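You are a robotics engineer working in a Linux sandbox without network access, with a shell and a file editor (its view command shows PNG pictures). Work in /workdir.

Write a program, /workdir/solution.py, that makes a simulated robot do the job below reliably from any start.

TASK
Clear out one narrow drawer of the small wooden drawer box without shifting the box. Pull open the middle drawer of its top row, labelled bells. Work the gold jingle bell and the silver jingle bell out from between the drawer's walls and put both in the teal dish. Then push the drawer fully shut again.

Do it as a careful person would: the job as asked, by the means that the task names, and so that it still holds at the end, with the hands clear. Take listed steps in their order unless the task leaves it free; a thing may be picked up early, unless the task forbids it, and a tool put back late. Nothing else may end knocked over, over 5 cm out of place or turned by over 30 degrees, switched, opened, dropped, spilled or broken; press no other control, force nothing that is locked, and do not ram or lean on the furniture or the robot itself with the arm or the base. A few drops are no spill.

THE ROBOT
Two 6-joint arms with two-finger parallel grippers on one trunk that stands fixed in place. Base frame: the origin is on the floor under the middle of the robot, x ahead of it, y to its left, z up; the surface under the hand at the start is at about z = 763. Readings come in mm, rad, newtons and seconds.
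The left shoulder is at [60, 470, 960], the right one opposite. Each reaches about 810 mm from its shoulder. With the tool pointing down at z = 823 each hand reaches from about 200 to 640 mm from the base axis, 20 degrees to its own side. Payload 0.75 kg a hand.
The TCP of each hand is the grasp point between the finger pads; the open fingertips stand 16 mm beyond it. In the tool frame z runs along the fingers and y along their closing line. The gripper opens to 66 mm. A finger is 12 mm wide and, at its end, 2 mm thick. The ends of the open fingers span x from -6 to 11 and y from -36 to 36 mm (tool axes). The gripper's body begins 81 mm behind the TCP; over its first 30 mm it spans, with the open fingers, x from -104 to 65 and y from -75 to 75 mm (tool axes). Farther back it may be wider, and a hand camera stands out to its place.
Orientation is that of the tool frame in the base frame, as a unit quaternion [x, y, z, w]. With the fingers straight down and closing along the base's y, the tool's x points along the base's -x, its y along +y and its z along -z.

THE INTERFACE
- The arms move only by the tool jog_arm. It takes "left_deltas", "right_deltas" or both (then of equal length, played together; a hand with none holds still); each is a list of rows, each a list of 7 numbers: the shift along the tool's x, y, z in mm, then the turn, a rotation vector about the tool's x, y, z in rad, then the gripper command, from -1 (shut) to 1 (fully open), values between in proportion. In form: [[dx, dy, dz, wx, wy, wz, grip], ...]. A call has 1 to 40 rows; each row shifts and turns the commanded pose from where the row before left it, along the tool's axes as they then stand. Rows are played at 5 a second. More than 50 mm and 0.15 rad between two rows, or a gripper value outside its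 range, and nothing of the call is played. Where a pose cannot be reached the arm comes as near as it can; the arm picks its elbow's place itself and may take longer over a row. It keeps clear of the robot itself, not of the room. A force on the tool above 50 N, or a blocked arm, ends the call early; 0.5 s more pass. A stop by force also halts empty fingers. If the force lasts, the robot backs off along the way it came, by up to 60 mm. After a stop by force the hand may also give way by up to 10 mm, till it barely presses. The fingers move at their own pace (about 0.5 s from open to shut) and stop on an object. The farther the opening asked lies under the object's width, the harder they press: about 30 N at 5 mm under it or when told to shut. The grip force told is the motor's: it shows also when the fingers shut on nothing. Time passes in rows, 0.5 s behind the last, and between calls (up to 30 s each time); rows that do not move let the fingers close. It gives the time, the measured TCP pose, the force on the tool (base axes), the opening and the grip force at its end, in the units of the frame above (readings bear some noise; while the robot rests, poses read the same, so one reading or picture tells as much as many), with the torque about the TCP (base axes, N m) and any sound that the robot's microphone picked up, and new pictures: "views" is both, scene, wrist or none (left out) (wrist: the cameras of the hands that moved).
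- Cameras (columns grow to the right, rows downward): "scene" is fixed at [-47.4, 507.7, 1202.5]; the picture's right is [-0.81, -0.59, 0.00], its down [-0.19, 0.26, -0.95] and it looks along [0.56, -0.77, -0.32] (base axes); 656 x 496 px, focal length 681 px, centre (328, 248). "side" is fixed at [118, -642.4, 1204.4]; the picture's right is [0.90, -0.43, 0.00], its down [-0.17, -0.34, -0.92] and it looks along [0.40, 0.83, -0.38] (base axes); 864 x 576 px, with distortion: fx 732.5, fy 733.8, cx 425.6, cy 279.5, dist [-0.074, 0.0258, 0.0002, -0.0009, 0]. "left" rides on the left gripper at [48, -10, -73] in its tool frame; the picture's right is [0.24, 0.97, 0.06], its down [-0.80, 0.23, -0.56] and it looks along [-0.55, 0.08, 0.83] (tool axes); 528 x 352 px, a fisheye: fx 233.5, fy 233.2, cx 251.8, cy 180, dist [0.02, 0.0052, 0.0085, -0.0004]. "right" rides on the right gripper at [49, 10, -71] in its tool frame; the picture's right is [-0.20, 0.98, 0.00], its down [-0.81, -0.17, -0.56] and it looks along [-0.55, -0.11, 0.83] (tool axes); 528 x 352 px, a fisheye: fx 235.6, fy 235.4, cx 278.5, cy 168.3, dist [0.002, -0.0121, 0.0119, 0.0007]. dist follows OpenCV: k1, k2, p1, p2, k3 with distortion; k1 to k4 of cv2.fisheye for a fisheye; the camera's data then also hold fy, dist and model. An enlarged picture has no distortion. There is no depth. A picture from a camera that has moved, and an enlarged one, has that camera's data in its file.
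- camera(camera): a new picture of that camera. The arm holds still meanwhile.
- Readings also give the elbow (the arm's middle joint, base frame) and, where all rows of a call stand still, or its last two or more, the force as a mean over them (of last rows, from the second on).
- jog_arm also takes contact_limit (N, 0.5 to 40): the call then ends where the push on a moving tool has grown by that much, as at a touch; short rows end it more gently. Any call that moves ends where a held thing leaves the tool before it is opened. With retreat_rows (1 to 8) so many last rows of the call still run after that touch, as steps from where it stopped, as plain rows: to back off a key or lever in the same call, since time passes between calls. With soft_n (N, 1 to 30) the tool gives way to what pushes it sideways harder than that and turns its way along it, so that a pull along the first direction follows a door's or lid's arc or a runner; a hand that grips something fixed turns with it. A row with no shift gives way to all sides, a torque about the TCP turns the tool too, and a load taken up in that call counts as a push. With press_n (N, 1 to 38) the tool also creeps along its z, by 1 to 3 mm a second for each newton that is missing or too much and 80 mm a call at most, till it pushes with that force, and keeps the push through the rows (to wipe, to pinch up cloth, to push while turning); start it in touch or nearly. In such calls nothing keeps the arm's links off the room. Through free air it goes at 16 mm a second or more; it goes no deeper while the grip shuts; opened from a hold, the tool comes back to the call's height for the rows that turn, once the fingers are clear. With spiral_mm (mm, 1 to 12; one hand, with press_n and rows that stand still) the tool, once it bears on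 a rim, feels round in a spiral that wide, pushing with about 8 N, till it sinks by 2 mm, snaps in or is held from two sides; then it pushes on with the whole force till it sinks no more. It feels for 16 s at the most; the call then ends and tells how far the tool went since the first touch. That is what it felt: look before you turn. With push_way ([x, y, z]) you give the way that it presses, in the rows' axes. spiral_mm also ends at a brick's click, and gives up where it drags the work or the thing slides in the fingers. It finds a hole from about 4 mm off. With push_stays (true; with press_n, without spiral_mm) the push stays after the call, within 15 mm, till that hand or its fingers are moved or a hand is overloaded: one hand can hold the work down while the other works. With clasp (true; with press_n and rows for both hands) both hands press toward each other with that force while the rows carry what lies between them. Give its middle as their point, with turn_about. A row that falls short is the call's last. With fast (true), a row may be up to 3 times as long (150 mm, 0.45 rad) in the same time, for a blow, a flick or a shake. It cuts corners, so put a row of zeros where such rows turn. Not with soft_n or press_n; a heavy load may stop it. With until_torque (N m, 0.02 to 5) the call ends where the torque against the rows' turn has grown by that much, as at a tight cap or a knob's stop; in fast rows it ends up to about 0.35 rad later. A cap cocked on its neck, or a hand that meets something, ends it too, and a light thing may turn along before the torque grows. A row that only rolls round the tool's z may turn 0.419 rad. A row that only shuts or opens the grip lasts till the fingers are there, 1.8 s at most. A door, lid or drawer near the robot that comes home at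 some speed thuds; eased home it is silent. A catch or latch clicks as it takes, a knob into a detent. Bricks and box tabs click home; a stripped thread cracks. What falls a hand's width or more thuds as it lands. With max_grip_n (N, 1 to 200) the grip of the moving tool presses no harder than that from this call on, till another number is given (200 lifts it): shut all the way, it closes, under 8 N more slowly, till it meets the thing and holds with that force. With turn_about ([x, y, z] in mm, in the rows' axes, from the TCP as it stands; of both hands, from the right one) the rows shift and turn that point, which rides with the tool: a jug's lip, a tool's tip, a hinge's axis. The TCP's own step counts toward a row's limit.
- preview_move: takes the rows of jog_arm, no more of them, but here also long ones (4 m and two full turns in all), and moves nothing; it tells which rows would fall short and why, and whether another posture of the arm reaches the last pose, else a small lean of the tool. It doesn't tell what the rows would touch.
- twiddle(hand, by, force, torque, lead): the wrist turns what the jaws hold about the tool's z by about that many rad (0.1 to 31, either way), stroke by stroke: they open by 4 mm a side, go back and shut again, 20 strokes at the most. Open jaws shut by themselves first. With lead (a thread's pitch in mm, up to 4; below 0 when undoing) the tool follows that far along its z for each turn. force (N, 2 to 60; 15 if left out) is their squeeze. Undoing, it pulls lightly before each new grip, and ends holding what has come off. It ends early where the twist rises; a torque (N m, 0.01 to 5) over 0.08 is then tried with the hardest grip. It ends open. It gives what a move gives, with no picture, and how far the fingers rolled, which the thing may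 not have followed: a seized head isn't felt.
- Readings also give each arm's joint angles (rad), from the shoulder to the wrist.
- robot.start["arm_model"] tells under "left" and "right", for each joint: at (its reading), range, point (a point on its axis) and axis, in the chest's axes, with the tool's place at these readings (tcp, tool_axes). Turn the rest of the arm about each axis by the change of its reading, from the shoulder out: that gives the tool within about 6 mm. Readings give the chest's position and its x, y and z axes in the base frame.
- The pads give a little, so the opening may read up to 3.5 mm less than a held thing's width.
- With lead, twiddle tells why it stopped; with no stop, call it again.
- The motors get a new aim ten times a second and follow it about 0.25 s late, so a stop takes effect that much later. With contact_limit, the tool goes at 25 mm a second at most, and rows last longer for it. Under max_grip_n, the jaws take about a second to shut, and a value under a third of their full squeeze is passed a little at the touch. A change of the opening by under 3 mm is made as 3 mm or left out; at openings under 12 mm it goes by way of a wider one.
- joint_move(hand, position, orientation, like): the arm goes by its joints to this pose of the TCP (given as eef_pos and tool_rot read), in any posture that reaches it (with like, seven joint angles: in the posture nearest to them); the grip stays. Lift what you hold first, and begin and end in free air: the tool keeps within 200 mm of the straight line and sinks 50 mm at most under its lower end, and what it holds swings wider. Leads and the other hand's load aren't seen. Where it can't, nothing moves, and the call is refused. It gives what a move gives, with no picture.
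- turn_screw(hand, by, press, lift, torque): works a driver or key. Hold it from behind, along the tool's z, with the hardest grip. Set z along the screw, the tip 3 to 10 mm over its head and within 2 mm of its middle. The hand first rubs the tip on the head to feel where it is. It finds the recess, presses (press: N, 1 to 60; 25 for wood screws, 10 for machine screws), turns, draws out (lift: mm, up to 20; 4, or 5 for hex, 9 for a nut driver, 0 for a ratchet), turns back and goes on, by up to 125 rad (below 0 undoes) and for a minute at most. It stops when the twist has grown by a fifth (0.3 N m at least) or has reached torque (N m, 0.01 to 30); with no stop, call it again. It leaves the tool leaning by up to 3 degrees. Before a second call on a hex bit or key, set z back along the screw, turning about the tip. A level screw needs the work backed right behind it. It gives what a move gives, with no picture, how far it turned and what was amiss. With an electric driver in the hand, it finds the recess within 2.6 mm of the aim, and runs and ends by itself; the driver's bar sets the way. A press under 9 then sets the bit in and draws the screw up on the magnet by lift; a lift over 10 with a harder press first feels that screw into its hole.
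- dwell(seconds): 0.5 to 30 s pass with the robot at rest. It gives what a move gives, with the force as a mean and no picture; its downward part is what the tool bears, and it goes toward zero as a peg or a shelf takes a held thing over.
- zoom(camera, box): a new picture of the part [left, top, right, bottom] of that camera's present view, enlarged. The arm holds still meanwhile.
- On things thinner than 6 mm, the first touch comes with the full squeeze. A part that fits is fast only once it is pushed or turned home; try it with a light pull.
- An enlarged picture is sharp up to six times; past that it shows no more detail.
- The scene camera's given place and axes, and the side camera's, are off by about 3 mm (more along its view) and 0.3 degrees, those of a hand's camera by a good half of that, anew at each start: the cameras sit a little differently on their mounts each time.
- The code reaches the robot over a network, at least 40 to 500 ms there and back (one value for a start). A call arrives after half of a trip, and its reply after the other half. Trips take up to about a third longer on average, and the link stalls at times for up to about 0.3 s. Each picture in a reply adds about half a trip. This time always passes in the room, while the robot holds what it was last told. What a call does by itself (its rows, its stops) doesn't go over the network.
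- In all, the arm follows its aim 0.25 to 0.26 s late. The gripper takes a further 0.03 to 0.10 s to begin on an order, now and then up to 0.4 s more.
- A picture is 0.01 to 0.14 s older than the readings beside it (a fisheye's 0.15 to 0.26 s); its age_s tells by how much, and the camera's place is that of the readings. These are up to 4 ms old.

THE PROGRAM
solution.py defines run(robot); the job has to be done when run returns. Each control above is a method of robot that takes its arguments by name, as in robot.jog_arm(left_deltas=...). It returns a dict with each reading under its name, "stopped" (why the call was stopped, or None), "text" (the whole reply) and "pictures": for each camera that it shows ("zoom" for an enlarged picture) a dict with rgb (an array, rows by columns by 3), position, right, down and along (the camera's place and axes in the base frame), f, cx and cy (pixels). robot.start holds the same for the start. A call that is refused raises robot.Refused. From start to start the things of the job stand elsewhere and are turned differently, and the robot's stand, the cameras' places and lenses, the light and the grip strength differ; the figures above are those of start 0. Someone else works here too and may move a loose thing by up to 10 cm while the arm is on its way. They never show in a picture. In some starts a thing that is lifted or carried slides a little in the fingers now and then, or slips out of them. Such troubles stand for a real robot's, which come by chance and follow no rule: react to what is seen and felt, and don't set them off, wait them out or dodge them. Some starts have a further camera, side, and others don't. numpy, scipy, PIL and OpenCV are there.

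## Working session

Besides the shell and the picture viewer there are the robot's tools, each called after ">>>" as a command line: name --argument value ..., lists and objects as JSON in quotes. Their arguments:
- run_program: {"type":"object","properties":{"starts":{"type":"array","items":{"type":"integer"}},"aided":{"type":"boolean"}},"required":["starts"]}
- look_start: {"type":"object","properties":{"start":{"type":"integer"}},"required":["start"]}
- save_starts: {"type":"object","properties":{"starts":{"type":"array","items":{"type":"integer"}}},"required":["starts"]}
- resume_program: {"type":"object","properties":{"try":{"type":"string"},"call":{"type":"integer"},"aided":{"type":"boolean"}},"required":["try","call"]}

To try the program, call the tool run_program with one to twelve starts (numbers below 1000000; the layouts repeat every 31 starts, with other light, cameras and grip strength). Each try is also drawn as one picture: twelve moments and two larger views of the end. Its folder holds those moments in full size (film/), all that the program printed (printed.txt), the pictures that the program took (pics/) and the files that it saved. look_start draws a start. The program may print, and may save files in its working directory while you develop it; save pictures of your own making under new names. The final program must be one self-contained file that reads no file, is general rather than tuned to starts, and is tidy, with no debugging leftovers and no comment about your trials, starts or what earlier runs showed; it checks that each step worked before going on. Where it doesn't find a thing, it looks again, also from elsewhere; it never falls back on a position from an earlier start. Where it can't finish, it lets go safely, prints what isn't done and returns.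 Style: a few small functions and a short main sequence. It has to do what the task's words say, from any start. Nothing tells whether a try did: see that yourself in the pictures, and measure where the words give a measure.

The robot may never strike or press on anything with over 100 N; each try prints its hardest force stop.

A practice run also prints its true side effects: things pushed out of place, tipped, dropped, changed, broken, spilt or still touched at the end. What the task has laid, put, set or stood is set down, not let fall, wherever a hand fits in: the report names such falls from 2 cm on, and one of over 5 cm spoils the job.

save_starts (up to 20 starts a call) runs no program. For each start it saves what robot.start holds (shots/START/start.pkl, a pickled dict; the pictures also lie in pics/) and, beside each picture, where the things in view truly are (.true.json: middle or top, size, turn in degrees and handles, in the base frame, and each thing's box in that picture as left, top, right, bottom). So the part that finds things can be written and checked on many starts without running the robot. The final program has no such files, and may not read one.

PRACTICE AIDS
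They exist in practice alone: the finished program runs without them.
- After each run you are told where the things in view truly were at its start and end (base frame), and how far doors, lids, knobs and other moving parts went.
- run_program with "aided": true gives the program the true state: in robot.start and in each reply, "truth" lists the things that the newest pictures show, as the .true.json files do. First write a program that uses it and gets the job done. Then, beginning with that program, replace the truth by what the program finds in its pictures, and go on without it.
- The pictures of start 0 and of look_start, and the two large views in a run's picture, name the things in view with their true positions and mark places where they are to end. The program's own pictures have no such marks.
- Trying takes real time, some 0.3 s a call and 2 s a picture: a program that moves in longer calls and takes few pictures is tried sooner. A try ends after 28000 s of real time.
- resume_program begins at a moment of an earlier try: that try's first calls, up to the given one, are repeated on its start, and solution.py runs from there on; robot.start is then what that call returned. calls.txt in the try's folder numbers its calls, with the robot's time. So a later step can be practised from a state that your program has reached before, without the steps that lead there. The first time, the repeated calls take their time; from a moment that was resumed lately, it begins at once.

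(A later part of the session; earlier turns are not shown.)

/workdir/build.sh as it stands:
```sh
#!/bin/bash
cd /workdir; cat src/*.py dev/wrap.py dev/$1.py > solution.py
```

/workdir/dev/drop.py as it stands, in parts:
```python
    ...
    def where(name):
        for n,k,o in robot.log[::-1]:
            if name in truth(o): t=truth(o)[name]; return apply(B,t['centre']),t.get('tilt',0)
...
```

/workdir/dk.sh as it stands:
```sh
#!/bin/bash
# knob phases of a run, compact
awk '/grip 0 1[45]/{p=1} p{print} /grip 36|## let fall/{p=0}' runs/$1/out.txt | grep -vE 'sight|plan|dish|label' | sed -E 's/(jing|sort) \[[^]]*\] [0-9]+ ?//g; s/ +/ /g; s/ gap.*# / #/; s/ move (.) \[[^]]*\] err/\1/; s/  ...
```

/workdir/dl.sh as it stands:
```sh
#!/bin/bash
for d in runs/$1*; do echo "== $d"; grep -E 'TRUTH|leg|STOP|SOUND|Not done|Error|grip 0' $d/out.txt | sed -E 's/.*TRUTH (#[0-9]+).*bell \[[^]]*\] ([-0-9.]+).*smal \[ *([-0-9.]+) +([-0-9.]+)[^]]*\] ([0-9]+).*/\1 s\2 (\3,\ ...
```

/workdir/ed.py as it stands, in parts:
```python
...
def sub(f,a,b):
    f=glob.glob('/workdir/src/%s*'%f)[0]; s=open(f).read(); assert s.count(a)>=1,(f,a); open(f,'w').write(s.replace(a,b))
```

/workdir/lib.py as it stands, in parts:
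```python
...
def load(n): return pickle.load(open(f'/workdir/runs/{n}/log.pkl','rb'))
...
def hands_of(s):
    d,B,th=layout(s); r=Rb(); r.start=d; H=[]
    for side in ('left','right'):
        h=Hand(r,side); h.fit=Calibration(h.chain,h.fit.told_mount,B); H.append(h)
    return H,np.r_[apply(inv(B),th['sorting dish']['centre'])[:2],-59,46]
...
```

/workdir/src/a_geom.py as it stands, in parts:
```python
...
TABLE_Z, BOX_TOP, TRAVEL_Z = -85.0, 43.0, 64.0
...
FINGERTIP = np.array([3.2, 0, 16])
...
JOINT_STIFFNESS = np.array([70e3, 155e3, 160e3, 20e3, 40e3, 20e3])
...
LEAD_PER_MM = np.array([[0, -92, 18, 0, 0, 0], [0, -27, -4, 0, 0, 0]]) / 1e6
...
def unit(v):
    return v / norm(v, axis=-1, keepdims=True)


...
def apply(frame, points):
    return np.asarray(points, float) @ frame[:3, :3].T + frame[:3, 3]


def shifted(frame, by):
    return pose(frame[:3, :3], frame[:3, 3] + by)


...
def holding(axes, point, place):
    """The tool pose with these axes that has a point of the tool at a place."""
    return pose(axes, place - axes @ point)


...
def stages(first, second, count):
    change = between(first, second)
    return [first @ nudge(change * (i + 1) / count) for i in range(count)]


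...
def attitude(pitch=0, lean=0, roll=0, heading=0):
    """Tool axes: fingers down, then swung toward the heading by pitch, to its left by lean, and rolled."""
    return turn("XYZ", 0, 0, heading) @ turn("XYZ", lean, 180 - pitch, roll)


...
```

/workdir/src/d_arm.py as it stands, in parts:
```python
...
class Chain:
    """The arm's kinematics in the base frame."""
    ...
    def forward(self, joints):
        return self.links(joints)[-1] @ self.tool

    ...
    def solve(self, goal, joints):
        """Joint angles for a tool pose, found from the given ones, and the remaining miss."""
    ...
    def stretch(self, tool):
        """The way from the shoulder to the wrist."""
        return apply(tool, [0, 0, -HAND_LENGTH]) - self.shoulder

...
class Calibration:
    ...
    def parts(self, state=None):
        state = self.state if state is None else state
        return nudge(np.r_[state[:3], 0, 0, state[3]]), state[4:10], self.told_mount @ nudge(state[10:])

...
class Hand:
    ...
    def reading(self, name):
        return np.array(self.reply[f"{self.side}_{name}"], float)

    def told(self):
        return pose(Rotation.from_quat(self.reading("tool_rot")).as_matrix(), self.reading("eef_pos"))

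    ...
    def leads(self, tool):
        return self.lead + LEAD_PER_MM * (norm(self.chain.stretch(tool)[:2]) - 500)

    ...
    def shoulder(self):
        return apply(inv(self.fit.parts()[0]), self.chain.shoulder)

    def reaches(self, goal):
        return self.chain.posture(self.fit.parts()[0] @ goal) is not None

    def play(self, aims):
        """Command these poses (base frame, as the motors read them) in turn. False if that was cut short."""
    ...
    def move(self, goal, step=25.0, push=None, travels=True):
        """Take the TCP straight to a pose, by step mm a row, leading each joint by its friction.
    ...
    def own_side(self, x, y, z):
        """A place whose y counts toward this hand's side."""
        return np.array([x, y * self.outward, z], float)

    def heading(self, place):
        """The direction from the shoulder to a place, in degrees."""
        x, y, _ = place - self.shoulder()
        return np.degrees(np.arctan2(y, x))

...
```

```bash
cd /workdir && cat dev/wrap.py; ./dk.sh 024_start2031 | head -150; ./dl.sh 024_start2031
```

```text
import pickle, contextlib, traceback
np.set_printoptions(suppress=True,precision=1,linewidth=250)
class Log:
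    def __init__(s, robot):
        s.r=robot; s.log=[('start',{},robot.start)]; s.start=robot.start; s.Refused=robot.Refused
    def __getattr__(s,n):
        def f(**k):
            out=getattr(s.r,n)(**k); s.log.append((n,k,out))
            for key in out:
                if 'sound' in key or 'hear' in key: print('SOUND',key,out[key])
            return out
        return f
    def note(s,**k): s.log[-1][1].update(k)
def truth(r): return {x['name']:x for x in r.get('truth',[])}
def true_box(r):
    t=truth(r); a=t['bells drawer']['axis']
    R=Rotation.from_euler('z',np.arctan2(-a[1],-a[0])).as_matrix()
    return pose(R,np.array(t['bells drawer']['handles'][0])+R@[15+t['bells drawer']['now'],0,0])
def rep(robot):
    r=robot.log[-1][2]
    if 'truth' not in r: return
    B=inv(true_box(robot.start))
    print('   TRUTH #%d'%(len(robot.log)-1),*[f"{x['name'][:4]} {apply(B,x['centre'])} {x.get('now',x.get('tilt'))}" for x in r['truth'] if 'bell' in x['name'] or 'box' in x['name'] or 'dish' in x['name']])
job=run
def run(robot):
    robot=Log(robot)
    with open('out.txt','w') as f, contextlib.redirect_stdout(f):
        try: main(robot)
        except Exception: traceback.print_exc(file=f)
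    pickle.dump(robot.log,open('log.pkl','wb'))
 grip 0 15.0 33.1
 S 0.0  [ 69.1 0.2]
r [ 5.3 -1.4 0.1] F [17 25. -7.1] #44 |  leg lag 5.3 crept 1.9 drag 0.0 |  S 0.0  [ 67.1 -0.9]
l [-2.2 -0.8 0.1] F [ 20 -19. 25.3] #45 | r [ 5.4 -1.6 0.1] F [21 25.3 -7.3] #46 |  leg lag 5.4 crept 2.5 drag 1.8 |  S 1.7  [ 66.1 -0.9]
l [-2.5 -1. 0.1] F [-5 -3.2 23.1] #47 | r [ 3. -1.2 -0.1] F [23 17.7 -6.4] #48 |  leg lag 3.0 crept 2.5 drag 3.6 |  S 5.2  [ 66.1 -0.9]
l [-2.5 -0.8 0.1] F [-12 -1.1 24. ] #49 | r [ 0.9 -1. -0.1] F [21 17.8 -4.2] #50 |  leg lag 0.9 crept 2.6 drag 4.6 |  S 11.1  [ 66.1 -0.9]
l [-3. -0.4 0.3] F [-20 7. 22.8] #51 | r [-0. -0.1 -0.2] F [21 16.3 -0.7] #52 |  leg lag -0.0 crept 3.2 drag 4.9 |  S 31.3  [ 65.1 -1.]
l [-3.7 -0.1 0. ] F [-15 2.5 17.5] #53 | r [-1.1 1. -0.5] F [18 17.9 -1.8] #54 |  leg lag -1.1 crept 4.1 drag 4.8 |  S 75.9  [ 64.1 -0.]
l [-4.9 0.2 0.1] F [ 13 -19.2 18.4] #55 | r [-2.7 1.5 -0.7] F [18 21.6 -1.6] #56 |  S 91.1  [ 63.1 0.9]
l [-5.2 0.1 -0. ] F [ 1 -6.6 10.1] #57 | r [-0.3 -0.2 0.1] F [ 6 6.5 -0.3] #58 | l [-5.5 0.4 -0.1] F [-10 7. 1.5] #59 | r [-0.7 -0.1 0.6] F [ 3 13.9 0.5] #60 |  grip 36 36.1 0.1
 grip 0 15.6 32.9
 S 91.2  [ 63.1 0.9]
r [ 0.6 -0.1 1. ] F [ 2 2.3 -7.2] #113 | r [-0.2 -2.1 0.7] F [-0 -1.4 -7.7] #114 |  S 91.2  [ 63.1 0.9]
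r [ 0.5 -1.5 -2.4] F [11 15.6 -1.5] #115 | SOUND heard thud |  grip 30 29.7 0.0
## let fall 0.4621526571921063 |  grip 0 15.0 32.8
 S 91.1  [ 62.1 0.8]
STOP stopped in row 4 (left hand): the force on the tool passed its limit at 50 N (the rea | l [-3.9 -1.1 -0. ] F [-1 -0.5 0. ] #180 |  grip 36 35.9 0.0
 grip 0 15.0 33.6
 S 91.1  [ 60. 2.7]
l [-1.8 1.9 0. ] F [17 -6.1 27. ] #210 | r [-0.4 0.4 -0. ] F [-16 -11.6 4.8] #211 |  leg lag 0.4 crept -1.9 drag 4.5 |  S 82.9  [ 58.9 3.7]
l [-2.5 2. 0.1] F [ 4 1.5 15.7] #212 | r [-0.8 0.5 0.2] F [-19 -16.2 4.7] #213 |  leg lag 0.8 crept -2.7 drag 4.6 |  S 62.4  [ 58.9 3.7]
l [-2.7 2.4 0.1] F [-5 11.2 21. ] #214 | r [-2.5 1.4 0.4] F [-21 -16.9 4.5] #215 |  leg lag 2.5 crept -2.8 drag 4.9 |  S 20.1  [ 58.9 3.7]
STOP stopped in row 2 (left hand): the force on the tool passed its limit at 50 N (the rea | l [-3. 1.4 -0.3] F [ 4 -3.5 1.4] #216 |  grip 36 35.9 0.0
 grip 0 15.0 32.9
 S 19.5  [ 57.9 3.6]
l [-2. 2.7 -0.2] F [ 33 -16.3 31.2] #240 | r [-0.4 1.1 0.2] F [-18 -6.8 3.5] #241 |  leg lag 0.4 crept -2.1 drag 5.8 |  S 10.7  [ 56.8 5.6]
STOP stopped in row 2 (left hand): the force on the tool passed its limit at 50 N (the rea | l [-3.3 1.5 -0.3] F [ 9 -7.5 0.3] #242 |  grip 36 35.9 0.1
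== runs/024_start2031
#31 s0.0 (68.1,0.1,t0);#37 s0.0 (69.1,-0.8,t0); grip 0 15.0 33.1;#43 s0.0 (69.1,0.2,t0); leg lag 5.3 crept 1.9 drag 0.0;#44 s0.0 (67.1,-0.9,t0); leg lag 5.4 crept 2.5 drag 1.8;#46 s1.7 (66.1,-0.9,t0); leg lag 3.0 crept 2.5 drag 3.6;#48 s5.2 (66.1,-0.9,t0); leg lag 0.9 crept 2.6 drag 4.6;#50 s11.1 (66.1,-0.9,t0); leg lag -0.0 crept 3.2 drag 4.9;#52 s31.3 (65.1,-1.,t0); leg lag -1.1 crept 4.1 drag 4.8;#54 s75.9 (64.1,-0.,t0);#56 s91.1 (63.1,0.9,t0);#63 s91.2 (63.1,0.9,t0);#67 s91.2 (63.1,0.9,t0);#93 s91.2 (63.1,0.9,t0);#102 s91.2 (63.1,0.9,t0); grip 0 15.6 32.9;#112 s91.2 (63.1,0.9,t0);#114 s91.2 (63.1,0.9,t0);SOUND heard thud;#118 s91.2 (63.1,0.9,t0);#126 s91.2 (63.1,0.9,t0);#135 s91.2 (63.1,0.9,t0); grip 0 16.3 33.1;#141 s91.2 (63.1,0.9,t0);#143 s91.2 (63.1,0.9,t0);#148 s91.2 (63.1,0.9,t0);#151 s91.2 (63.1,0.9,t0);#163 s91.2 (63.1,0.9,t0);#167 s91.2 (63.1,0.9,t0);#172 s91.2 (63.1,0.9,t0); grip 0 15.0 32.8;#179 s91.1 (62.1,0.8,t0);STOP stopped in row 4 (left hand): the force on the tool passed its limit at 50 N (the readings;#183 s91.1 (61.,1.8,t0);#187 s91.1 (61.,1.8,t0);#197 s91.1 (61.,1.8,t0);#203 s91.1 (61.,1.8,t0); grip 0 15.0 33.6;#209 s91.1 (60.,2.7,t0); leg lag 0.4 crept -1.9 drag 4.5;#211 s82.9 (58.9,3.7,t0); leg lag 0.8 crept -2.7 drag 4.6;#213 s62.4 (58.9,3.7,t0); leg lag 2.5 crept -2.8 drag 4.9;#215 s20.1 (58.9,3.7,t0);STOP stopped in row 2 (left hand): the force on the tool passed its limit at 50 N (the readings;#219 s19.6 (58.9,3.7,t0);#223 s19.6 (58.9,3.7,t0);#229 s19.6 (58.9,3.7,t0);#234 s19.6 (58.9,3.7,t0); grip 0 15.0 32.9;#239 s19.5 (57.9,3.6,t0); leg lag 0.4 crept -2.1 drag 5.8;#241 s10.7 (56.8,5.6,t0);STOP stopped in row 2 (left hand): the force on the tool passed its limit at 50 N (the readings;#245 s9.3 (55.8,5.5,t0);#249 s9.3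 (55.8,5.5,t0);Not done: the drawer is not fully shut;
```

```bash
cd /workdir && cat lib.py ed.py; ls runs | tail -50 | tr '\n' ' '; cat > t50.py <<'E'
from lib import *
import glob,sys
np.set_printoptions(suppress=True,precision=1,linewidth=200)
for d in sorted(glob.glob('runs/02[1-4]*')+glob.glob('runs/019*')):
    try: log=load(d.split('/')[1])
    except Exception as e: continue
    prev={}
    out=[]
    for i,(n,k,r) in enumerate(log):
        if n!='jog_arm' or 'goal' not in k: continue
        side='left' if 'left_deltas' in k else 'right'
        p=prev.get(side)
        if p is not None and p['step']==4 and abs(apply(p['goal'],FINGERTIP)[2]-47)<0.5:
            ch=Chain(log[0][2],side)
            a,b=apply(ch.forward(p['reached']),FINGERTIP),apply(ch.forward(k['reached']),FINGERTIP)
            rad=unit((a-ch.shoulder)*[1,1,0]); tan=np.cross([0,0,1],rad)
            tilt=np.degrees(np.arccos(-k['goal'][2,2]))
            out.append('%s tilt %.0f J3 %.2f rad %.1f tan %.1f z %.1f'%(side[0],tilt,k['q'][2],(b-a)@rad,(b-a)@tan,(b-a)[2]))
        prev[side]=k
    print(d[5:],' | '.join(out[:2]))
E
python t50.py
```

```text
import glob,pickle,numpy as np
src=''.join(open(f).read() for f in sorted(glob.glob('/workdir/src/*.py')))
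exec(src)
np.set_printoptions(suppress=True,precision=1,linewidth=250)
def truth(r): return {x['name']:x for x in r.get('truth',[])}
def true_box(r):
    t=truth(r); a=t['bells drawer']['axis']
    R=Rotation.from_euler('z',np.arctan2(-a[1],-a[0])).as_matrix()
    return pose(R,np.array(t['bells drawer']['handles'][0])+R@[15+t['bells drawer']['now'],0,0])
def load(n): return pickle.load(open(f'/workdir/runs/{n}/log.pkl','rb'))
import json,time,sys,io,contextlib
def layout(s):
    d=pickle.load(open(f'/workdir/shots/{s}/start.pkl','rb')); th={}
    for f in glob.glob(f'/workdir/shots/{s}/pics/*.true.json'):
        for t in json.load(open(f))['things']: th[t['name']]=t
    d['truth']=list(th.values()); return d,true_box(d),th
class Rb: pass
def hands_of(s):
    d,B,th=layout(s); r=Rb(); r.start=d; H=[]
    for side in ('left','right'):
        h=Hand(r,side); h.fit=Calibration(h.chain,h.fit.told_mount,B); H.append(h)
    return H,np.r_[apply(inv(B),th['sorting dish']['centre'])[:2],-59,46]
def quiet(f,*a,**k):
    with contextlib.redirect_stdout(io.StringIO()): return f(*a,**k)
def sub(f,a,b):
    f=glob.glob('/workdir/src/%s*'%f)[0]; s=open(f).read(); assert s.count(a)>=1,(f,a); open(f,'w').write(s.replace(a,b))
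import glob
def sub(f,a,b):
    f=glob.glob('/workdir/src/%s*'%f)[0]; s=open(f).read(); assert s.count(a)>=1,(f,a); open(f,'w').write(s.replace(a,b))
013_start29 013_start30 013_start4 014_start9 015_start9 016_start9 017_start11 017_start21 017_start29 017_start9 018_start1000 018_start1002 018_start1009 018_start1012 018_start1018 018_start1020 018_start993 018_start997 019_start2015 019_start2017 019_start2018 019_start2021 019_start2022 019_start2028 019_start2029 019_start2030 019_start2031 019_start2033 019_start2034 019_start2037 020_start17 020_start2030 020_start2031 021_start12 021_start17 021_start2031 022_start1012 022_start2029 022_start2033 022_start2037 023_start3001 023_start3002 023_start3003 023_start3004 023_start3005 024_start2031 024_start3002 024_start3003 024_start3006 024_start3007 019_start2015 
019_start2017 
019_start2018 
019_start2021 
019_start2022 
019_start2028 
019_start2029 
019_start2030 
019_start2031 
019_start2033 
019_start2034 
019_start2037 
021_start12 r tilt 40 J3 0.71 rad -1.3 tan -0.1 z -0.0 | r tilt 40 J3 0.72 rad -0.7 tan -0.1 z -0.0
021_start17 
021_start2031 l tilt 30 J3 0.79 rad -0.9 tan 0.4 z 0.1 | l tilt 30 J3 0.83 rad -0.3 tan 0.4 z 0.2
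022_start1012 r tilt 30 J3 0.79 rad -1.5 tan -0.3 z -0.1
022_start2029 r tilt 30 J3 0.87 rad -0.4 tan 0.0 z 0.1
022_start2033 r tilt 40 J3 0.87 rad 0.4 tan 0.1 z -0.4
022_start2037 r tilt 30 J3 0.66 rad -0.6 tan -0.2 z -0.4
023_start3001 l tilt 40 J3 0.83 rad -0.4 tan 0.2 z 0.1 | l tilt 40 J3 0.84 rad -0.5 tan 0.1 z 0.1
023_start3004 r tilt 30 J3 0.93 rad -0.7 tan -0.3 z 0.1 | r tilt 30 J3 0.93 rad 0.1 tan -0.2 z 0.0
023_start3005 r tilt 40 J3 0.74 rad -0.3 tan -0.3 z -0.0 | r tilt 40 J3 0.74 rad -0.5 tan -0.3 z -0.1
024_start2031 l tilt 30 J3 0.79 rad -0.3 tan 0.4 z 0.2 | l tilt 30 J3 0.83 rad -0.2 tan 0.5 z 0.1
024_start3002 l tilt 40 J3 0.68 rad -0.4 tan 0.0 z 0.0 | l tilt 40 J3 0.70 rad -0.9 tan -0.0 z -0.3
024_start3003 r tilt 30 J3 0.75 rad -0.3 tan -0.3 z 0.1 | r tilt 30 J3 0.70 rad -0.3 tan -0.3 z 0.1
024_start3006 l tilt 40 J3 0.94 rad -0.2 tan 0.1 z -0.1 | l tilt 40 J3 0.95 rad -0.5 tan 0.3 z -0.2
024_start3007 r tilt 40 J3 0.71 rad -0.7 tan -0.2 z -1.6 | r tilt 40 J3 0.72 rad -0.2 tan -0.2 z 0.0
```

```bash
cd /workdir && cp -r src dev/src_024 && cat > e1.py <<'E'
from ed import sub
sub('d','''    def move(self, goal, step=25.0, push=None, travels=True):''','''    def move(self, goal, step=25.0, push=None):''')
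sub('d','''(following - joints) * count * travels + np.clip''','''(following - joints) * count + np.clip''')
sub('d','''            leads = self.leads(target)
            joints, lead = following, np.select([way < 0, way > 0], leads, leads.mean(0))
''','''            joints, lead = following, self.leads(target, way)
''')
sub('d','''    def leads(self, tool):
        return self.lead + LEAD_PER_MM * (norm(self.chain.stretch(tool)[:2]) - 500)
''','''    def leads(self, tool, way=np.zeros(6)):
        """How far each joint's command has to lead at a pose, when the joints come there by these ways."""
        both = self.lead + LEAD_PER_MM * (norm(self.chain.stretch(tool)[:2]) - 500)
        return np.select([way < 0, way > 0], both, both.mean(0))
''')
sub('d','''0.75 * self.leads(self.told()).mean(0)''','''0.75 * self.leads(self.told())''')
sub('d','''        """Stay in touch at a pose and change the force (N) that the tool applies."""
        return self.move(touch, push=force, travels=False)
''','''        """Stay in touch at a pose and change the force (N) with which the tool bears down."""
        box, zeros, _ = self.fit.parts()
        joints = self.chain.solve(box @ touch, self.joints() + zeros)[0]
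        tool, effect = self.chain.effect(joints)
        self.strain = effect[:, :3] @ box[:3, :3] @ force / JOINT_STIFFNESS
        way = np.where(abs(effect[:, 2]) > 30, effect[:, 2] * force[2], 0)
        aim = self.chain.forward(joints - zeros + self.leads(tool, way) + self.strain)
        arrived = self.play(stages(self.aim, aim, 4) + [aim])  #DEV
        print('  move', self.side[0], touch[:3, 3], 'err', (self.tool() - touch)[:3, 3], 'F', self.reading('ft_force'), 'gap', self.reading('finger_gap'), 't', self.reply['t'], '#', len(self.robot.log) - 1)  #DEV
        return arrived  #DEV
        return self.play(stages(self.aim, aim, 4) + [aim])
''')
E
python e1.py && ./build.sh drw
```

```text
(no output)
```

>>> run_program --starts '[2031,3002,12]' --aided true

```text
start 2031: the program ran to its end; ended at 223 s after 123 calls; force stops 0; side effects: none; picture: runs/025_start2031/film.png
truly, at the start (base frame, mm): bells drawer middle [551.0, -2.0, 835.0], slid to 0.0 (shut 0.0, open 95.0); sorting dish middle [361.0, -135.0, 764.0], turned -8.0 degrees; small drawer box middle [560.0, -2.0, 814.0], turned -93.0 degrees; buttons drawer middle [555.0, 91.0, 835.0], slid to 0.0 (shut 0.0, open 95.0); twine drawer middle [546.0, -95.0, 835.0], slid to 0.0 (shut 0.0, open 95.0); foam drawer middle [555.0, 91.0, 774.0], slid to 0.0 (shut 0.0, open 95.0); enamel dot backing film middle [516.0, 212.0, 751.0], turned -133.0 degrees; spare drawer middle [546.0, -95.0, 774.0], slid to 0.0 (shut 0.0, open 95.0); gems drawer middle [551.0, -2.0, 774.0], slid to 0.0 (shut 0.0, open 95.0); cream pulpboard tag middle [486.0, 353.0, 751.0], turned -123.0 degrees; blue pulpboard tag middle [557.0, 296.0, 751.0], turned -141.0 degrees; ink pad lid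 middle [642.0, -304.0, 763.0], turned -76.0 degrees; cocoa card middle [546.0, -455.0, 758.0], turned -91.0 degrees
truly, at the end (base frame, mm): bells drawer middle [544.0, 1.0, 835.0], slid to 0.0 (shut 0.0, open 95.0); sorting dish middle [361.0, -135.0, 764.0], turned -8.0 degrees; small drawer box middle [553.0, 1.0, 814.0], turned -92.0 degrees; twine spool middle [518.0, -74.0, 836.0], turned -92.0 degrees; twine drawer middle [540.0, -92.0, 835.0], slid to 0.0 (shut 0.0, open 95.0); buttons drawer middle [547.0, 95.0, 835.0], slid to 0.0 (shut 0.0, open 95.0); gems drawer middle [544.0, 1.0, 774.0], slid to 0.0 (shut 0.0, open 95.0); spare drawer middle [540.0, -92.0, 774.0], slid to 0.0 (shut 0.0, open 95.0); foam drawer middle [547.0, 95.0, 774.0], slid to 0.0 (shut 0.0, open 95.0); small enamel dot middle [506.0, 184.0, 753.0], turned -133.0 degrees; small enamel dot middle [498.0, 192.0, 753.0], turned -133.0 degrees; small enamel dot middle [512.0, 190.0, 753.0], turned -133.0 degrees; small enamel dot middle [489.0, 200.0, 753.0], turned -133.0 degrees; small enamel dot middle [504.0, 198.0, 753.0], turned -133.0 degrees; small enamel dot middle [518.0, 197.0, 753.0], turned -133.0 degrees; small enamel dot middle [481.0, 207.0, 753.0], turned -133.0 degrees
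truly, parts that move: bells drawer slides from 0 (shut) to 95 (open) mm: 0 at the start, 0 to 94 on the way, 0 at the end; buttons drawer slides from 0 (shut) to 95 (open) mm: 0 at the start, 0 to 0 on the way, 0 at the end; twine drawer slides from 0 (shut) to 95 (open) mm: 0 at the start, 0 to 0 on the way, 0 at the end; foam drawer slides from 0 (shut) to 95 (open) mm: 0 at the start, 0 to 0 on the way, 0 at the end; spare drawer slides from 0 (shut) to 95 (open) mm: 0 at the start, 0 to 0 on the way, 0 at the end; gems drawer slides from 0 (shut) to 95 (open) mm: 0 at the start, 0 to 0 on the way, 0 at the end; pull tab slides from 0 (shut) to 12 (open) mm: -0 at the start, -0 to -0 on the way, -0 at the end; press crank turns from 0 (shut) to 1080 (open) degrees: 0 at the start, 0 to 0 on the way, 0 at the end

start 3002: the program ran to its end; ended at 315 s after 156 calls; force stops 3, the hardest at 50 N; side effects: none; picture: runs/025_start3002/film.png
truly, at the start (base frame, mm): bells drawer middle [634.0, -18.0, 846.0], slid to 0.0 (shut 0.0, open 95.0); sorting dish middle [464.0, -176.0, 775.0], turned 116.0 degrees; small drawer box middle [644.0, -18.0, 825.0], turned -93.0 degrees; buttons drawer middle [639.0, 75.0, 846.0], slid to 0.0 (shut 0.0, open 95.0); twine spool middle [607.0, -93.0, 848.0], turned -93.0 degrees; foam drawer middle [639.0, 75.0, 785.0], slid to 0.0 (shut 0.0, open 95.0); gems drawer middle [634.0, -18.0, 785.0], slid to 0.0 (shut 0.0, open 95.0); enamel dot backing film middle [615.0, 200.0, 762.0], turned -120.0 degrees; twine drawer middle [629.0, -111.0, 846.0], slid to 0.0 (shut 0.0, open 95.0); spare drawer middle [629.0, -111.0, 785.0], slid to 0.0 (shut 0.0, open 95.0); blue pulpboard tag middle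 [606.0, 284.0, 762.0], turned -118.0 degrees
truly, at the end (base frame, mm): bells drawer middle [606.0, -12.0, 846.0], slid to 19.3 (shut 0.0, open 95.0); sorting dish middle [464.0, -176.0, 775.0], turned 116.0 degrees; jingle bell middle [608.0, -17.0, 840.0], turned -120.0 degrees; small drawer box middle [635.0, -13.0, 825.0], turned -91.0 degrees; twine spool middle [601.0, -89.0, 848.0], turned -91.0 degrees; twine drawer middle [623.0, -106.0, 846.0], slid to 0.0 (shut 0.0, open 95.0); buttons drawer middle [628.0, 80.0, 846.0], slid to 0.0 (shut 0.0, open 95.0); gems drawer middle [625.0, -13.0, 785.0], slid to 0.0 (shut 0.0, open 95.0); spare drawer middle [623.0, -106.0, 785.0], slid to 0.0 (shut 0.0, open 95.0); foam drawer middle [628.0, 80.0, 785.0], slid to 0.0 (shut 0.0, open 95.0); enamel dot backing film middle [615.0, 200.0, 762.0], turned -120.0 degrees; large enamel dot middle [630.0, 224.0, 764.0], turned -120.0 degrees; large enamel dot middle [620.0, 230.0, 764.0], turned -120.0 degrees; large enamel dot middle [610.0, 236.0, 764.0], turned -120.0 degrees; stamp press lid middle [824.0, -39.0, 773.0], turned to -1.2 degrees (shut 0.0, open 186.0); hinged stamp press middle [830.0, -39.0, 770.0], turned -91.0 degrees
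truly, parts that move: bells drawer slides from 0 (shut) to 95 (open) mm: 0 at the start, 0 to 90.9 on the way, 19.3 at the end; buttons drawer slides from 0 (shut) to 95 (open) mm: 0 at the start, 0 to 0 on the way, 0 at the end; foam drawer slides from 0 (shut) to 95 (open) mm: 0 at the start, 0 to 0 on the way, 0 at the end; gems drawer slides from 0 (shut) to 95 (open) mm: 0 at the start, 0 to 0 on the way, 0 at the end; twine drawer slides from 0 (shut) to 95 (open) mm: 0 at the start, 0 to 0 on the way, 0 at the end; spare drawer slides from 0 (shut) to 95 (open) mm: 0 at the start, 0 to 0 on the way, 0 at the end; press crank turns from 0 (shut) to 1080 (open) degrees: 0 at the start, 0 to 0 on the way, 0 at the end; stamp press lid turns from 0 (shut) to 186 (open) degrees: -1.2 at the start, -1.2 to -1.2 on the way, -1.2 at the end

start 12: the program ran to its end; ended at 214 s after 99 calls; force stops 0; side effects: none; picture: runs/025_start12/film.png
truly, at the start (base frame, mm): bells drawer middle [600.0, 11.0, 845.0], slid to 0.0 (shut 0.0, open 95.0); sorting dish middle [423.0, -187.0, 774.0], turned 140.0 degrees; small drawer box middle [610.0, 11.0, 825.0], turned -88.0 degrees; twine drawer middle [604.0, -82.0, 845.0], slid to 0.0 (shut 0.0, open 95.0); spare drawer middle [604.0, -82.0, 784.0], slid to 0.0 (shut 0.0, open 95.0); gems drawer middle [600.0, 11.0, 784.0], slid to 0.0 (shut 0.0, open 95.0); buttons drawer middle [597.0, 104.0, 845.0], slid to 0.0 (shut 0.0, open 95.0); enamel dot backing film middle [527.0, 230.0, 761.0], turned -102.0 degrees; foam drawer middle [597.0, 104.0, 784.0], slid to 0.0 (shut 0.0, open 95.0)
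truly, at the end (base frame, mm): bells drawer middle [598.0, 8.0, 845.0], slid to 0.0 (shut 0.0, open 95.0); sorting dish middle [423.0, -187.0, 774.0], turned 140.0 degrees; small drawer box middle [608.0, 9.0, 825.0], turned -87.0 degrees; twine spool middle [579.0, -69.0, 847.0], turned -87.0 degrees; buttons drawer middle [594.0, 101.0, 845.0], slid to 0.0 (shut 0.0, open 95.0); twine drawer middle [602.0, -85.0, 845.0], slid to 0.0 (shut 0.0, open 95.0); gems drawer middle [598.0, 8.0, 784.0], slid to 0.0 (shut 0.0, open 95.0); foam drawer middle [594.0, 101.0, 784.0], slid to 0.0 (shut 0.0, open 95.0); spare drawer middle [602.0, -85.0, 784.0], slid to 0.0 (shut 0.0, open 95.0); enamel dot backing film middle [527.0, 230.0, 761.0], turned -102.0 degrees; large enamel dot middle [533.0, 257.0, 763.0], turned -102.0 degrees; large enamel dot middle [544.0, 255.0, 763.0], turned -102.0 degrees; large enamel dot middle [521.0, 259.0, 763.0], turned -102.0 degrees; large enamel dot middle [510.0, 262.0, 763.0], turned -102.0 degrees; blue pulpboard tag middle [531.0, 324.0, 761.0], turned -132.0 degrees; stamp press lid middle [821.0, -13.0, 772.0], turned to -1.2 degrees (shut 0.0, open 186.0)
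truly, parts that move: bells drawer slides from 0 (shut) to 95 (open) mm: 0 at the start, 0 to 92.2 on the way, 0 at the end; twine drawer slides from 0 (shut) to 95 (open) mm: 0 at the start, 0 to 0 on the way, 0 at the end; spare drawer slides from 0 (shut) to 95 (open) mm: 0 at the start, 0 to 0 on the way, 0 at the end; gems drawer slides from 0 (shut) to 95 (open) mm: 0 at the start, 0 to 0 on the way, 0 at the end; buttons drawer slides from 0 (shut) to 95 (open) mm: 0 at the start, 0 to 0 on the way, 0 at the end; foam drawer slides from 0 (shut) to 95 (open) mm: 0 at the start, 0 to 0 on the way, 0 at the end; stamp press lid turns from 0 (shut) to 186 (open) degrees: -1.2 at the start, -1.2 to -1.2 on the way, -1.2 at the end; press crank turns from 0 (shut) to 1080 (open) degrees: 0 at the start, 0 to 0 on the way, 0 at the end
```

```bash
cd /workdir && for s in 2031 3002 12; do echo == $s; ./dk.sh 025_start$s; done; grep STOP runs/025_start3002/out.txt
```

```text
== 2031
 grip 0 15.0 33.3
 S 0.0  [ 69.1 -0.8]
r [ 5.6 -0.7 -0.2] F [17 24.8 -3.9] #47 |  leg lag 5.6 crept 1.5 drag 0.0 |  S 0.0  [ 67.1 -0.9]
l [-1.6 -0.3 0.3] F [-5 1.7 17.1] #48 | r [ 4.5 -1.4 -0.3] F [22 25.9 -4.1] #49 |  leg lag 4.5 crept 2.9 drag 1.9 |  S 1.1  [ 66.1 -0.9]
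l [-3. -0.8 0.2] F [ 16 -18.5 30. ] #50 | r [ 3.9 -1.1 -0.4] F [21 17.4 -2.5] #51 |  leg lag 3.9 crept 3.0 drag 3.4 |  S 4.2  [ 66.1 -0.9]
l [-2.9 -0.7 0.3] F [ 0 -9.2 28.4] #52 | r [ 2.2 -0.8 -0.6] F [21 16.1 -1.6] #53 |  leg lag 2.2 crept 3.0 drag 4.7 |  S 9.0  [ 66.1 -0.9]
l [-3. -0.6 0.3] F [ 11 -16.8 34. ] #54 | r [-0.9 -0.5 -0.7] F [21 18.3 0. ] #55 |  leg lag -0.9 crept 3.0 drag 5.4 |  S 16.7  [ 65.1 -1.]
l [-2.9 -0.6 0.2] F [-6 -3.4 28.2] #56 | r [ 1.5 -0.5 -0.8] F [19 15.7 -0.4] #57 |  leg lag 1.5 crept 3.0 drag 5.1 |  S 36.3  [ 65.1 -1.]
l [-3. -0.5 0.2] F [ 9 -17.9 33.6] #58 | r [ 2.8 -0.6 -1.2] F [19 13.4 -1. ] #59 |  leg lag 2.8 crept 3.0 drag 5.6 |  S 78.2  [ 65.1 -1.]
l [-3. -0.5 0.1] F [ 0 -11.4 33. ] #60 | r [-2.8 0.4 -1.3] F [16 14.8 0.2] #61 |  S 93.2  [ 65.1 -1.]
l [-3.5 0.2 0.2] F [ 1 -9.3 29.1] #62 | r [-1.2 0.6 0.2] F [ 6 -12.5 -0.3] #63 | l [-3.8 0.3 -0.1] F [ 17 -17.7 27.2] #64 | r [-0.2 0. 0.1] F [ 2 -12. -0.6] #65 | l [-3.8 0.2 -0.1] F [-7 4.5 15.5] #66 | r [-0.3 0. 0.2] F [ -4 -11. -0.3] #67 |  grip 36 36.1 0.0
 grip 0 15.0 33.0
 S 94.0  [ 64.1 0.9]
l [-2.6 2.5 -0. ] F [ 30 -14.4 31. ] #95 | r [0.9 0.2 0.2] F [-16 -3.8 1.8] #96 |  leg lag -0.9 crept -2.8 drag 6.6 |  S 83.2  [ 61. 1.8]
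l [-2.9 2.3 -0.1] F [22 -8.4 28.1] #97 | r [1.2 0.4 0.2] F [-18 -11.9 4.4] #98 |  leg lag -1.2 crept -2.9 drag 6.2 |  S 61.0  [ 61. 1.8]
l [-3.1 2.7 -0. ] F [ 3 4.5 24.3] #99 | r [-0.3 1. 0.5] F [-21 -13.9 4. ] #100 |  leg lag 0.3 crept -3.2 drag 5.9 |  S 16.1  [ 60. 1.7]
l [-4.2 2.8 0. ] F [-5 11. 22.2] #101 | r [0.6 1.5 0.7] F [-21 -15.4 3.7] #102 |  leg lag -0.6 crept -4.4 drag 5.9 |  S 4.6  [ 60. 2.7]
l [-4.4 2.9 0. ] F [-7 12.8 21.2] #103 | r [-4.1 1.9 0.6] F [-31 -25.2 8.1] #104 |  S -0.0  [ 60. 2.7]
l [-3.8 3.9 -0.3] F [ 22 -10.7 29.4] #105 | r [ 0.4 0.2 -0.2] F [ 1 21.3 0.7] #106 | l [-3.7 3.4 -0.3] F [-3 4.9 21.3] #107 | r [ 0.1 -0. -0.1] F [-3 -2. -0.2] #108 | l [-3.5 2.6 -0.3] F [-19 14.8 15.1] #109 | r [ 0.5 -0.3 0.1] F [-0 -8.1 0.4] #110 |  grip 36 35.9 0.0
== 3002
 grip 0 14.8 33.1
 S -0.0  [ 69.1 0.2]
r [ 3.2 -0.4 0.2] F [25 28.5 -8.7] #44 |  leg lag 3.2 crept 0.9 drag 0.0 |  S 3.0  [ 68.1 -0.8]
r [ 2. -0.9 0.2] F [24 24.1 -9.3] #45 |  leg lag 2.0 crept 1.3 drag 1.1 |  S 7.8  [ 68.1 -0.8]
l [-1.8 -0.4 0.2] F [ 23 -19.2 24.4] #46 | r [ 1.7 -0.9 0.2] F [22 22.9 -8.5] #47 |  leg lag 1.7 crept 1.9 drag 1.7 |  S 26.7  [ 67.1 -0.9]
l [-2. -0.3 0.2] F [ 28 -23.2 26.5] #48 | r [ 1.9 -1. 0.1] F [20 20.5 -7.1] #49 |  leg lag 1.9 crept 2.1 drag 2.3 |  S 69.4  [ 67.1 -0.9]
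l [-3.2 0.1 0.2] F [-5 -0.8 19. ] #50 | r [ 1.2 -0. 0.1] F [19 17.8 -9.4] #51 |  leg lag 1.2 crept 3.2 drag 2.9 |  S 79.5  [ 66.1 0.]
l [-3.3 0.3 0.1] F [-17 8.1 19.3] #52 | r [-0.6 0.5 -0.1] F [19 18.5 -6.8] #53 |  S 90.8  [ 65.1 -0.]
l [-4. 0.4 0. ] F [-5 1.1 17.6] #54 | r [-0.4 0.1 0. ] F [ 2 -0.5 -0.9] #55 | l [-3.7 0.5 -0.2] F [ 16 -11.7 23.1] #56 | r [ 0.2 -0.2 -0.2] F [ 1 2.4 -1.7] #57 |  grip 36 35.8 0.1
 grip 0 14.8 32.5
 S 90.9  [ 65.1 -0.]
l [-2.1 1.7 -0.1] F [ 22 -11.6 24.7] #84 | r [ 1. 0.9 -0.1] F [-18 -20.2 4.1] #85 |  leg lag -1.0 crept -2.1 drag 3.3 |  S 81.3  [ 64. 1.9]
l [-2.2 1.8 -0.1] F [ 3 0.9 18.2] #86 | r [-1.1 1.2 -0.2] F [-19 -16.2 3.8] #87 |  leg lag 1.1 crept -2.4 drag 3.0 |  S 61.6  [ 63. 1.9]
l [-2.4 1.9 -0.1] F [18 -8.9 24.1] #88 | r [-3.3 1.4 -0.2] F [-22 -16.4 4.1] #89 |  leg lag 3.3 crept -2.4 drag 3.4 |  S 19.7  [ 63. 1.9]
STOP stopped in row 5 (left hand): the force on the tool passed its limit at 50 N (the rea | l [-1.6 3. -0.1] F [ 7 -5.7 1.5] #90 |  grip 36 35.8 0.0
 grip 0 14.8 33.1
 S 19.4  [ 62. 1.8]
STOP stopped in row 5 (left hand): the force on the tool passed its limit at 50 N (the rea | l [-1.6 0.2 0.3] F [ 3 -2.3 3. ] #118 |  grip 36 35.8 0.1
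 grip 0 15.0 33.2
 S 19.4  [ 62. 2.8]
STOP stopped in row 5 (left hand): the force on the tool passed its limit at 50 N (the rea | l [-2.2 1.3 -0. ] F [ 8 -3.7 1.4] #143 |  grip 36 36.0 0.1
== 12
 grip 0 15.0 32.9
 S -0.0  [ 68.1 -0.3]
l [ 1.6 -0.2 -0.1] F [ 17 -22.9 -7.4] #40 |  leg lag 1.6 crept 0.2 drag 0.0 |  S 5.5  [ 68.1 -0.3]
l [ 3.3 0.1 -0.2] F [ 16 -20.2 -6.7] #41 |  leg lag 3.3 crept 0.2 drag 0.5 |  S 23.2  [ 68.1 -0.3]
r [-1.3 -1.1 -0.5] F [-2 0.2 17.2] #42 | l [-1.6 -0.7 -0.1] F [ 15 -19.9 -7.5] #43 |  leg lag -1.6 crept 1.3 drag 1.6 |  S 30.7  [ 67. -1.3]
l [ 0.7 -0.9 -0.3] F [ 13 -19.3 -6.2] #44 |  leg lag 0.7 crept 1.4 drag 1.1 |  S 51.0  [ 67. -1.3]
r [-1.4 -1.3 -0.5] F [-5 -1.5 17.2] #45 | l [-0.4 -0.8 -0.2] F [ 11 -18.7 -6.6] #46 |  leg lag -0.4 crept 1.5 drag 1.3 |  S 83.4  [ 67. -1.3]
r [-1.5 -1.3 -0.5] F [ 3 4.6 19.3] #47 | l [ 1.3 -0.8 -0.1] F [ 9 -13.6 -7.3] #48 |  S 91.7  [ 67. -1.3]
r [-2.3 -2.2 -0.1] F [-3 -2.3 16.6] #49 | l [-1.7 -1.1 0.1] F [-2 2.3 -2.8] #50 |  grip 36 36.0 0.1
 grip 0 14.8 33.3
 S 92.1  [ 66. -2.2]
r [-1.1 -0.9 -0. ] F [24 17.5 23.2] #80 | l [ 1.9 -0. 0.3] F [-11 17.4 4.3] #81 |  leg lag -1.9 crept -1.1 drag 1.2 |  S 83.2  [ 66. -2.2]
l [-0.6 -0.3 0.1] F [-12 19. 4.3] #82 |  leg lag 0.6 crept -1.1 drag 0.6 |  S 62.6  [ 66. -2.2]
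l [-0.1 -1.1 0.2] F [-14 18.9 3.9] #83 |  leg lag 0.1 crept -1.1 drag 0.8 |  S 18.1  [ 66. -2.2]
l [-0.1 -1. 0.4] F [-14 19.3 4.3] #84 |  leg lag 0.1 crept -1.1 drag 0.8 |  S 8.8  [ 66. -2.2]
l [-1.5 -1.2 0.2] F [-10 10. 3.9] #85 |  S -0.0  [ 66. -2.2]
l [-0. -0. -0.1] F [-0 4.6 0. ] #86 |  grip 36 35.8 0.1
STOP stopped in row 5 (left hand): the force on the tool passed its limit at 50 N (the readings
STOP stopped in row 5 (left hand): the force on the tool passed its limit at 50 N (the readings
STOP stopped in row 5 (left hand): the force on the tool passed its limit at 50 N (the readings
```

```bash
cd /workdir; cat > t51.py <<'E'
from lib import *
for s in range(31):
    H,_=hands_of(s); H.sort(key=lambda h:norm(h.shoulder())); hand=H[1]
    out=[]
    for x,y,tilt in (90, 60, 30), (90, 60, 40),(90,60,45), (70, 80, 40), (45, 100, 40), (45, 100, 50):
        spot = hand.own_side(x, y, BOX_TOP + 3)
        touch = holding(attitude(tilt, heading=hand.heading(spot)), FINGERTIP, spot)
        out.append('%4.0f%s'%(norm(hand.chain.stretch(hand.fit.parts()[0]@touch)),'*' if hand.reaches(shifted(touch,[10,0,30])) else ' '))
    print(s,hand.side[0],*out)
print(attitude(40))
E
python t51.py; ./dl.sh 022 | cut -c1-100 | head -3; for d in runs/02[234]*; do echo $d $(grep -E 'leg lag' $d/out.txt | tail -1) $(grep TRUTH $d/out.txt | sed -E 's/.*smal \[ *([-0-9.]+) +([-0-9.]+).*/\1,\2/' | sed -n '1p;$p'); done
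```

```text
0 r  622   587*  571*  560*  528*  497*
1 r  699   665   649   637   606   575*
2 r  601   567*  551*  539*  508*  477*
3 l  596   562*  546*  534*  503*  472*
4 l  625   590*  574*  562*  531*  500*
5 l  624   590*  574*  562*  530*  500*
6 l  603   568*  552*  541*  509*  478*
7 r  614   580*  564*  552*  521*  490*
8 l  584*  549*  533*  521*  490*  459 
9 r  568*  533*  517*  505*  474*  443 
10 l  589*  554*  538*  526*  495*  464 
11 l  675   641   625   614   582*  552*
12 r  620   585*  569*  558*  527*  495*
13 r  594   560*  544*  532*  501*  470 
14 r  572*  537*  521*  510*  478*  447 
15 r  588*  554*  538*  526*  495*  464 
16 r  565*  531*  515*  503*  471*  440 
17 r 1218  1185  1170  1158  1128  1099 
18 r  637   602   586*  574*  543*  512*
19 r  628   594   578*  566*  535*  504*
20 r  579*  544*  528*  516*  485*  454 
21 r  648   614   598   586*  554*  524*
22 r  580*  545*  529*  517*  486*  455 
23 r  649   614   599   587*  555*  524*
24 l  601   566*  550*  539*  507*  477*
25 l  610   575*  560*  548*  516*  485*
26 l  650   616   600   589*  557*  527*
27 r  580*  545*  529*  518*  486*  455 
28 r  563*  528*  512*  500*  469*  438 
29 r  677   643   627   615   583*  553*
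30 l  599   564*  548*  536*  505*  474*
[[-0.8  0.   0.6]
 [ 0.   1.   0. ]
 [-0.6  0.  -0.8]]
== runs/022_start1012
#39 s0.0 (68.1,-0.8,t0);#44 s0.0 (68.1,-0.8,t0); grip 0 15.0 33.1;#49 s-0.0 (68.1,-0.8,t0); leg lag 

runs/022_start1012 leg lag -0.7 crept 0.2 drag 0.8 68.1,-0.8 69.6,-8.9
runs/022_start2029 leg lag 0.9 crept 0.8 drag 0.6 68.,0. 67.,-2.
runs/022_start2033 leg lag 0.2 crept 0.1 drag -0.8 69.,0.2 69.,-3.8
runs/022_start2037 leg lag 1.6 crept 0.6 drag 0.2 69.,-0.3 68.,-0.3
runs/023_start3001 leg lag 0.6 crept -0.4 drag 2.0 68.2,0.2 67.4,2.3
runs/023_start3002 leg lag 0.2 crept -1.0 drag 3.4 69.1,0.2 28.9,23.2
runs/023_start3003 leg lag 1.2 crept -0.0 drag -0.4 68.,0.3 63.9,-4.6
runs/023_start3004 leg lag 0.9 crept 0.1 drag 0.9 68.,-0.2 67.,-0.2
runs/023_start3005 leg lag -0.2 crept -0.1 drag 0.8 68.5,0.2 68.5,0.2
runs/024_start2031 leg lag 0.4 crept -2.1 drag 5.8 68.1,0.1 55.8,5.5
runs/024_start3002 leg lag 1.5 crept -1.4 drag 2.8 69.1,0.2 63.,2.9
runs/024_start3003 leg lag -0.8 crept -0.3 drag 0.9 68.,0.3 67.,-0.6
runs/024_start3006 leg lag 1.0 crept -0.2 drag 0.0 69.1,-0. 66.3,2.1
runs/024_start3007 leg lag 1.0 crept -0.4 drag 0.4 68.,-0.5 66.,-2.4
```

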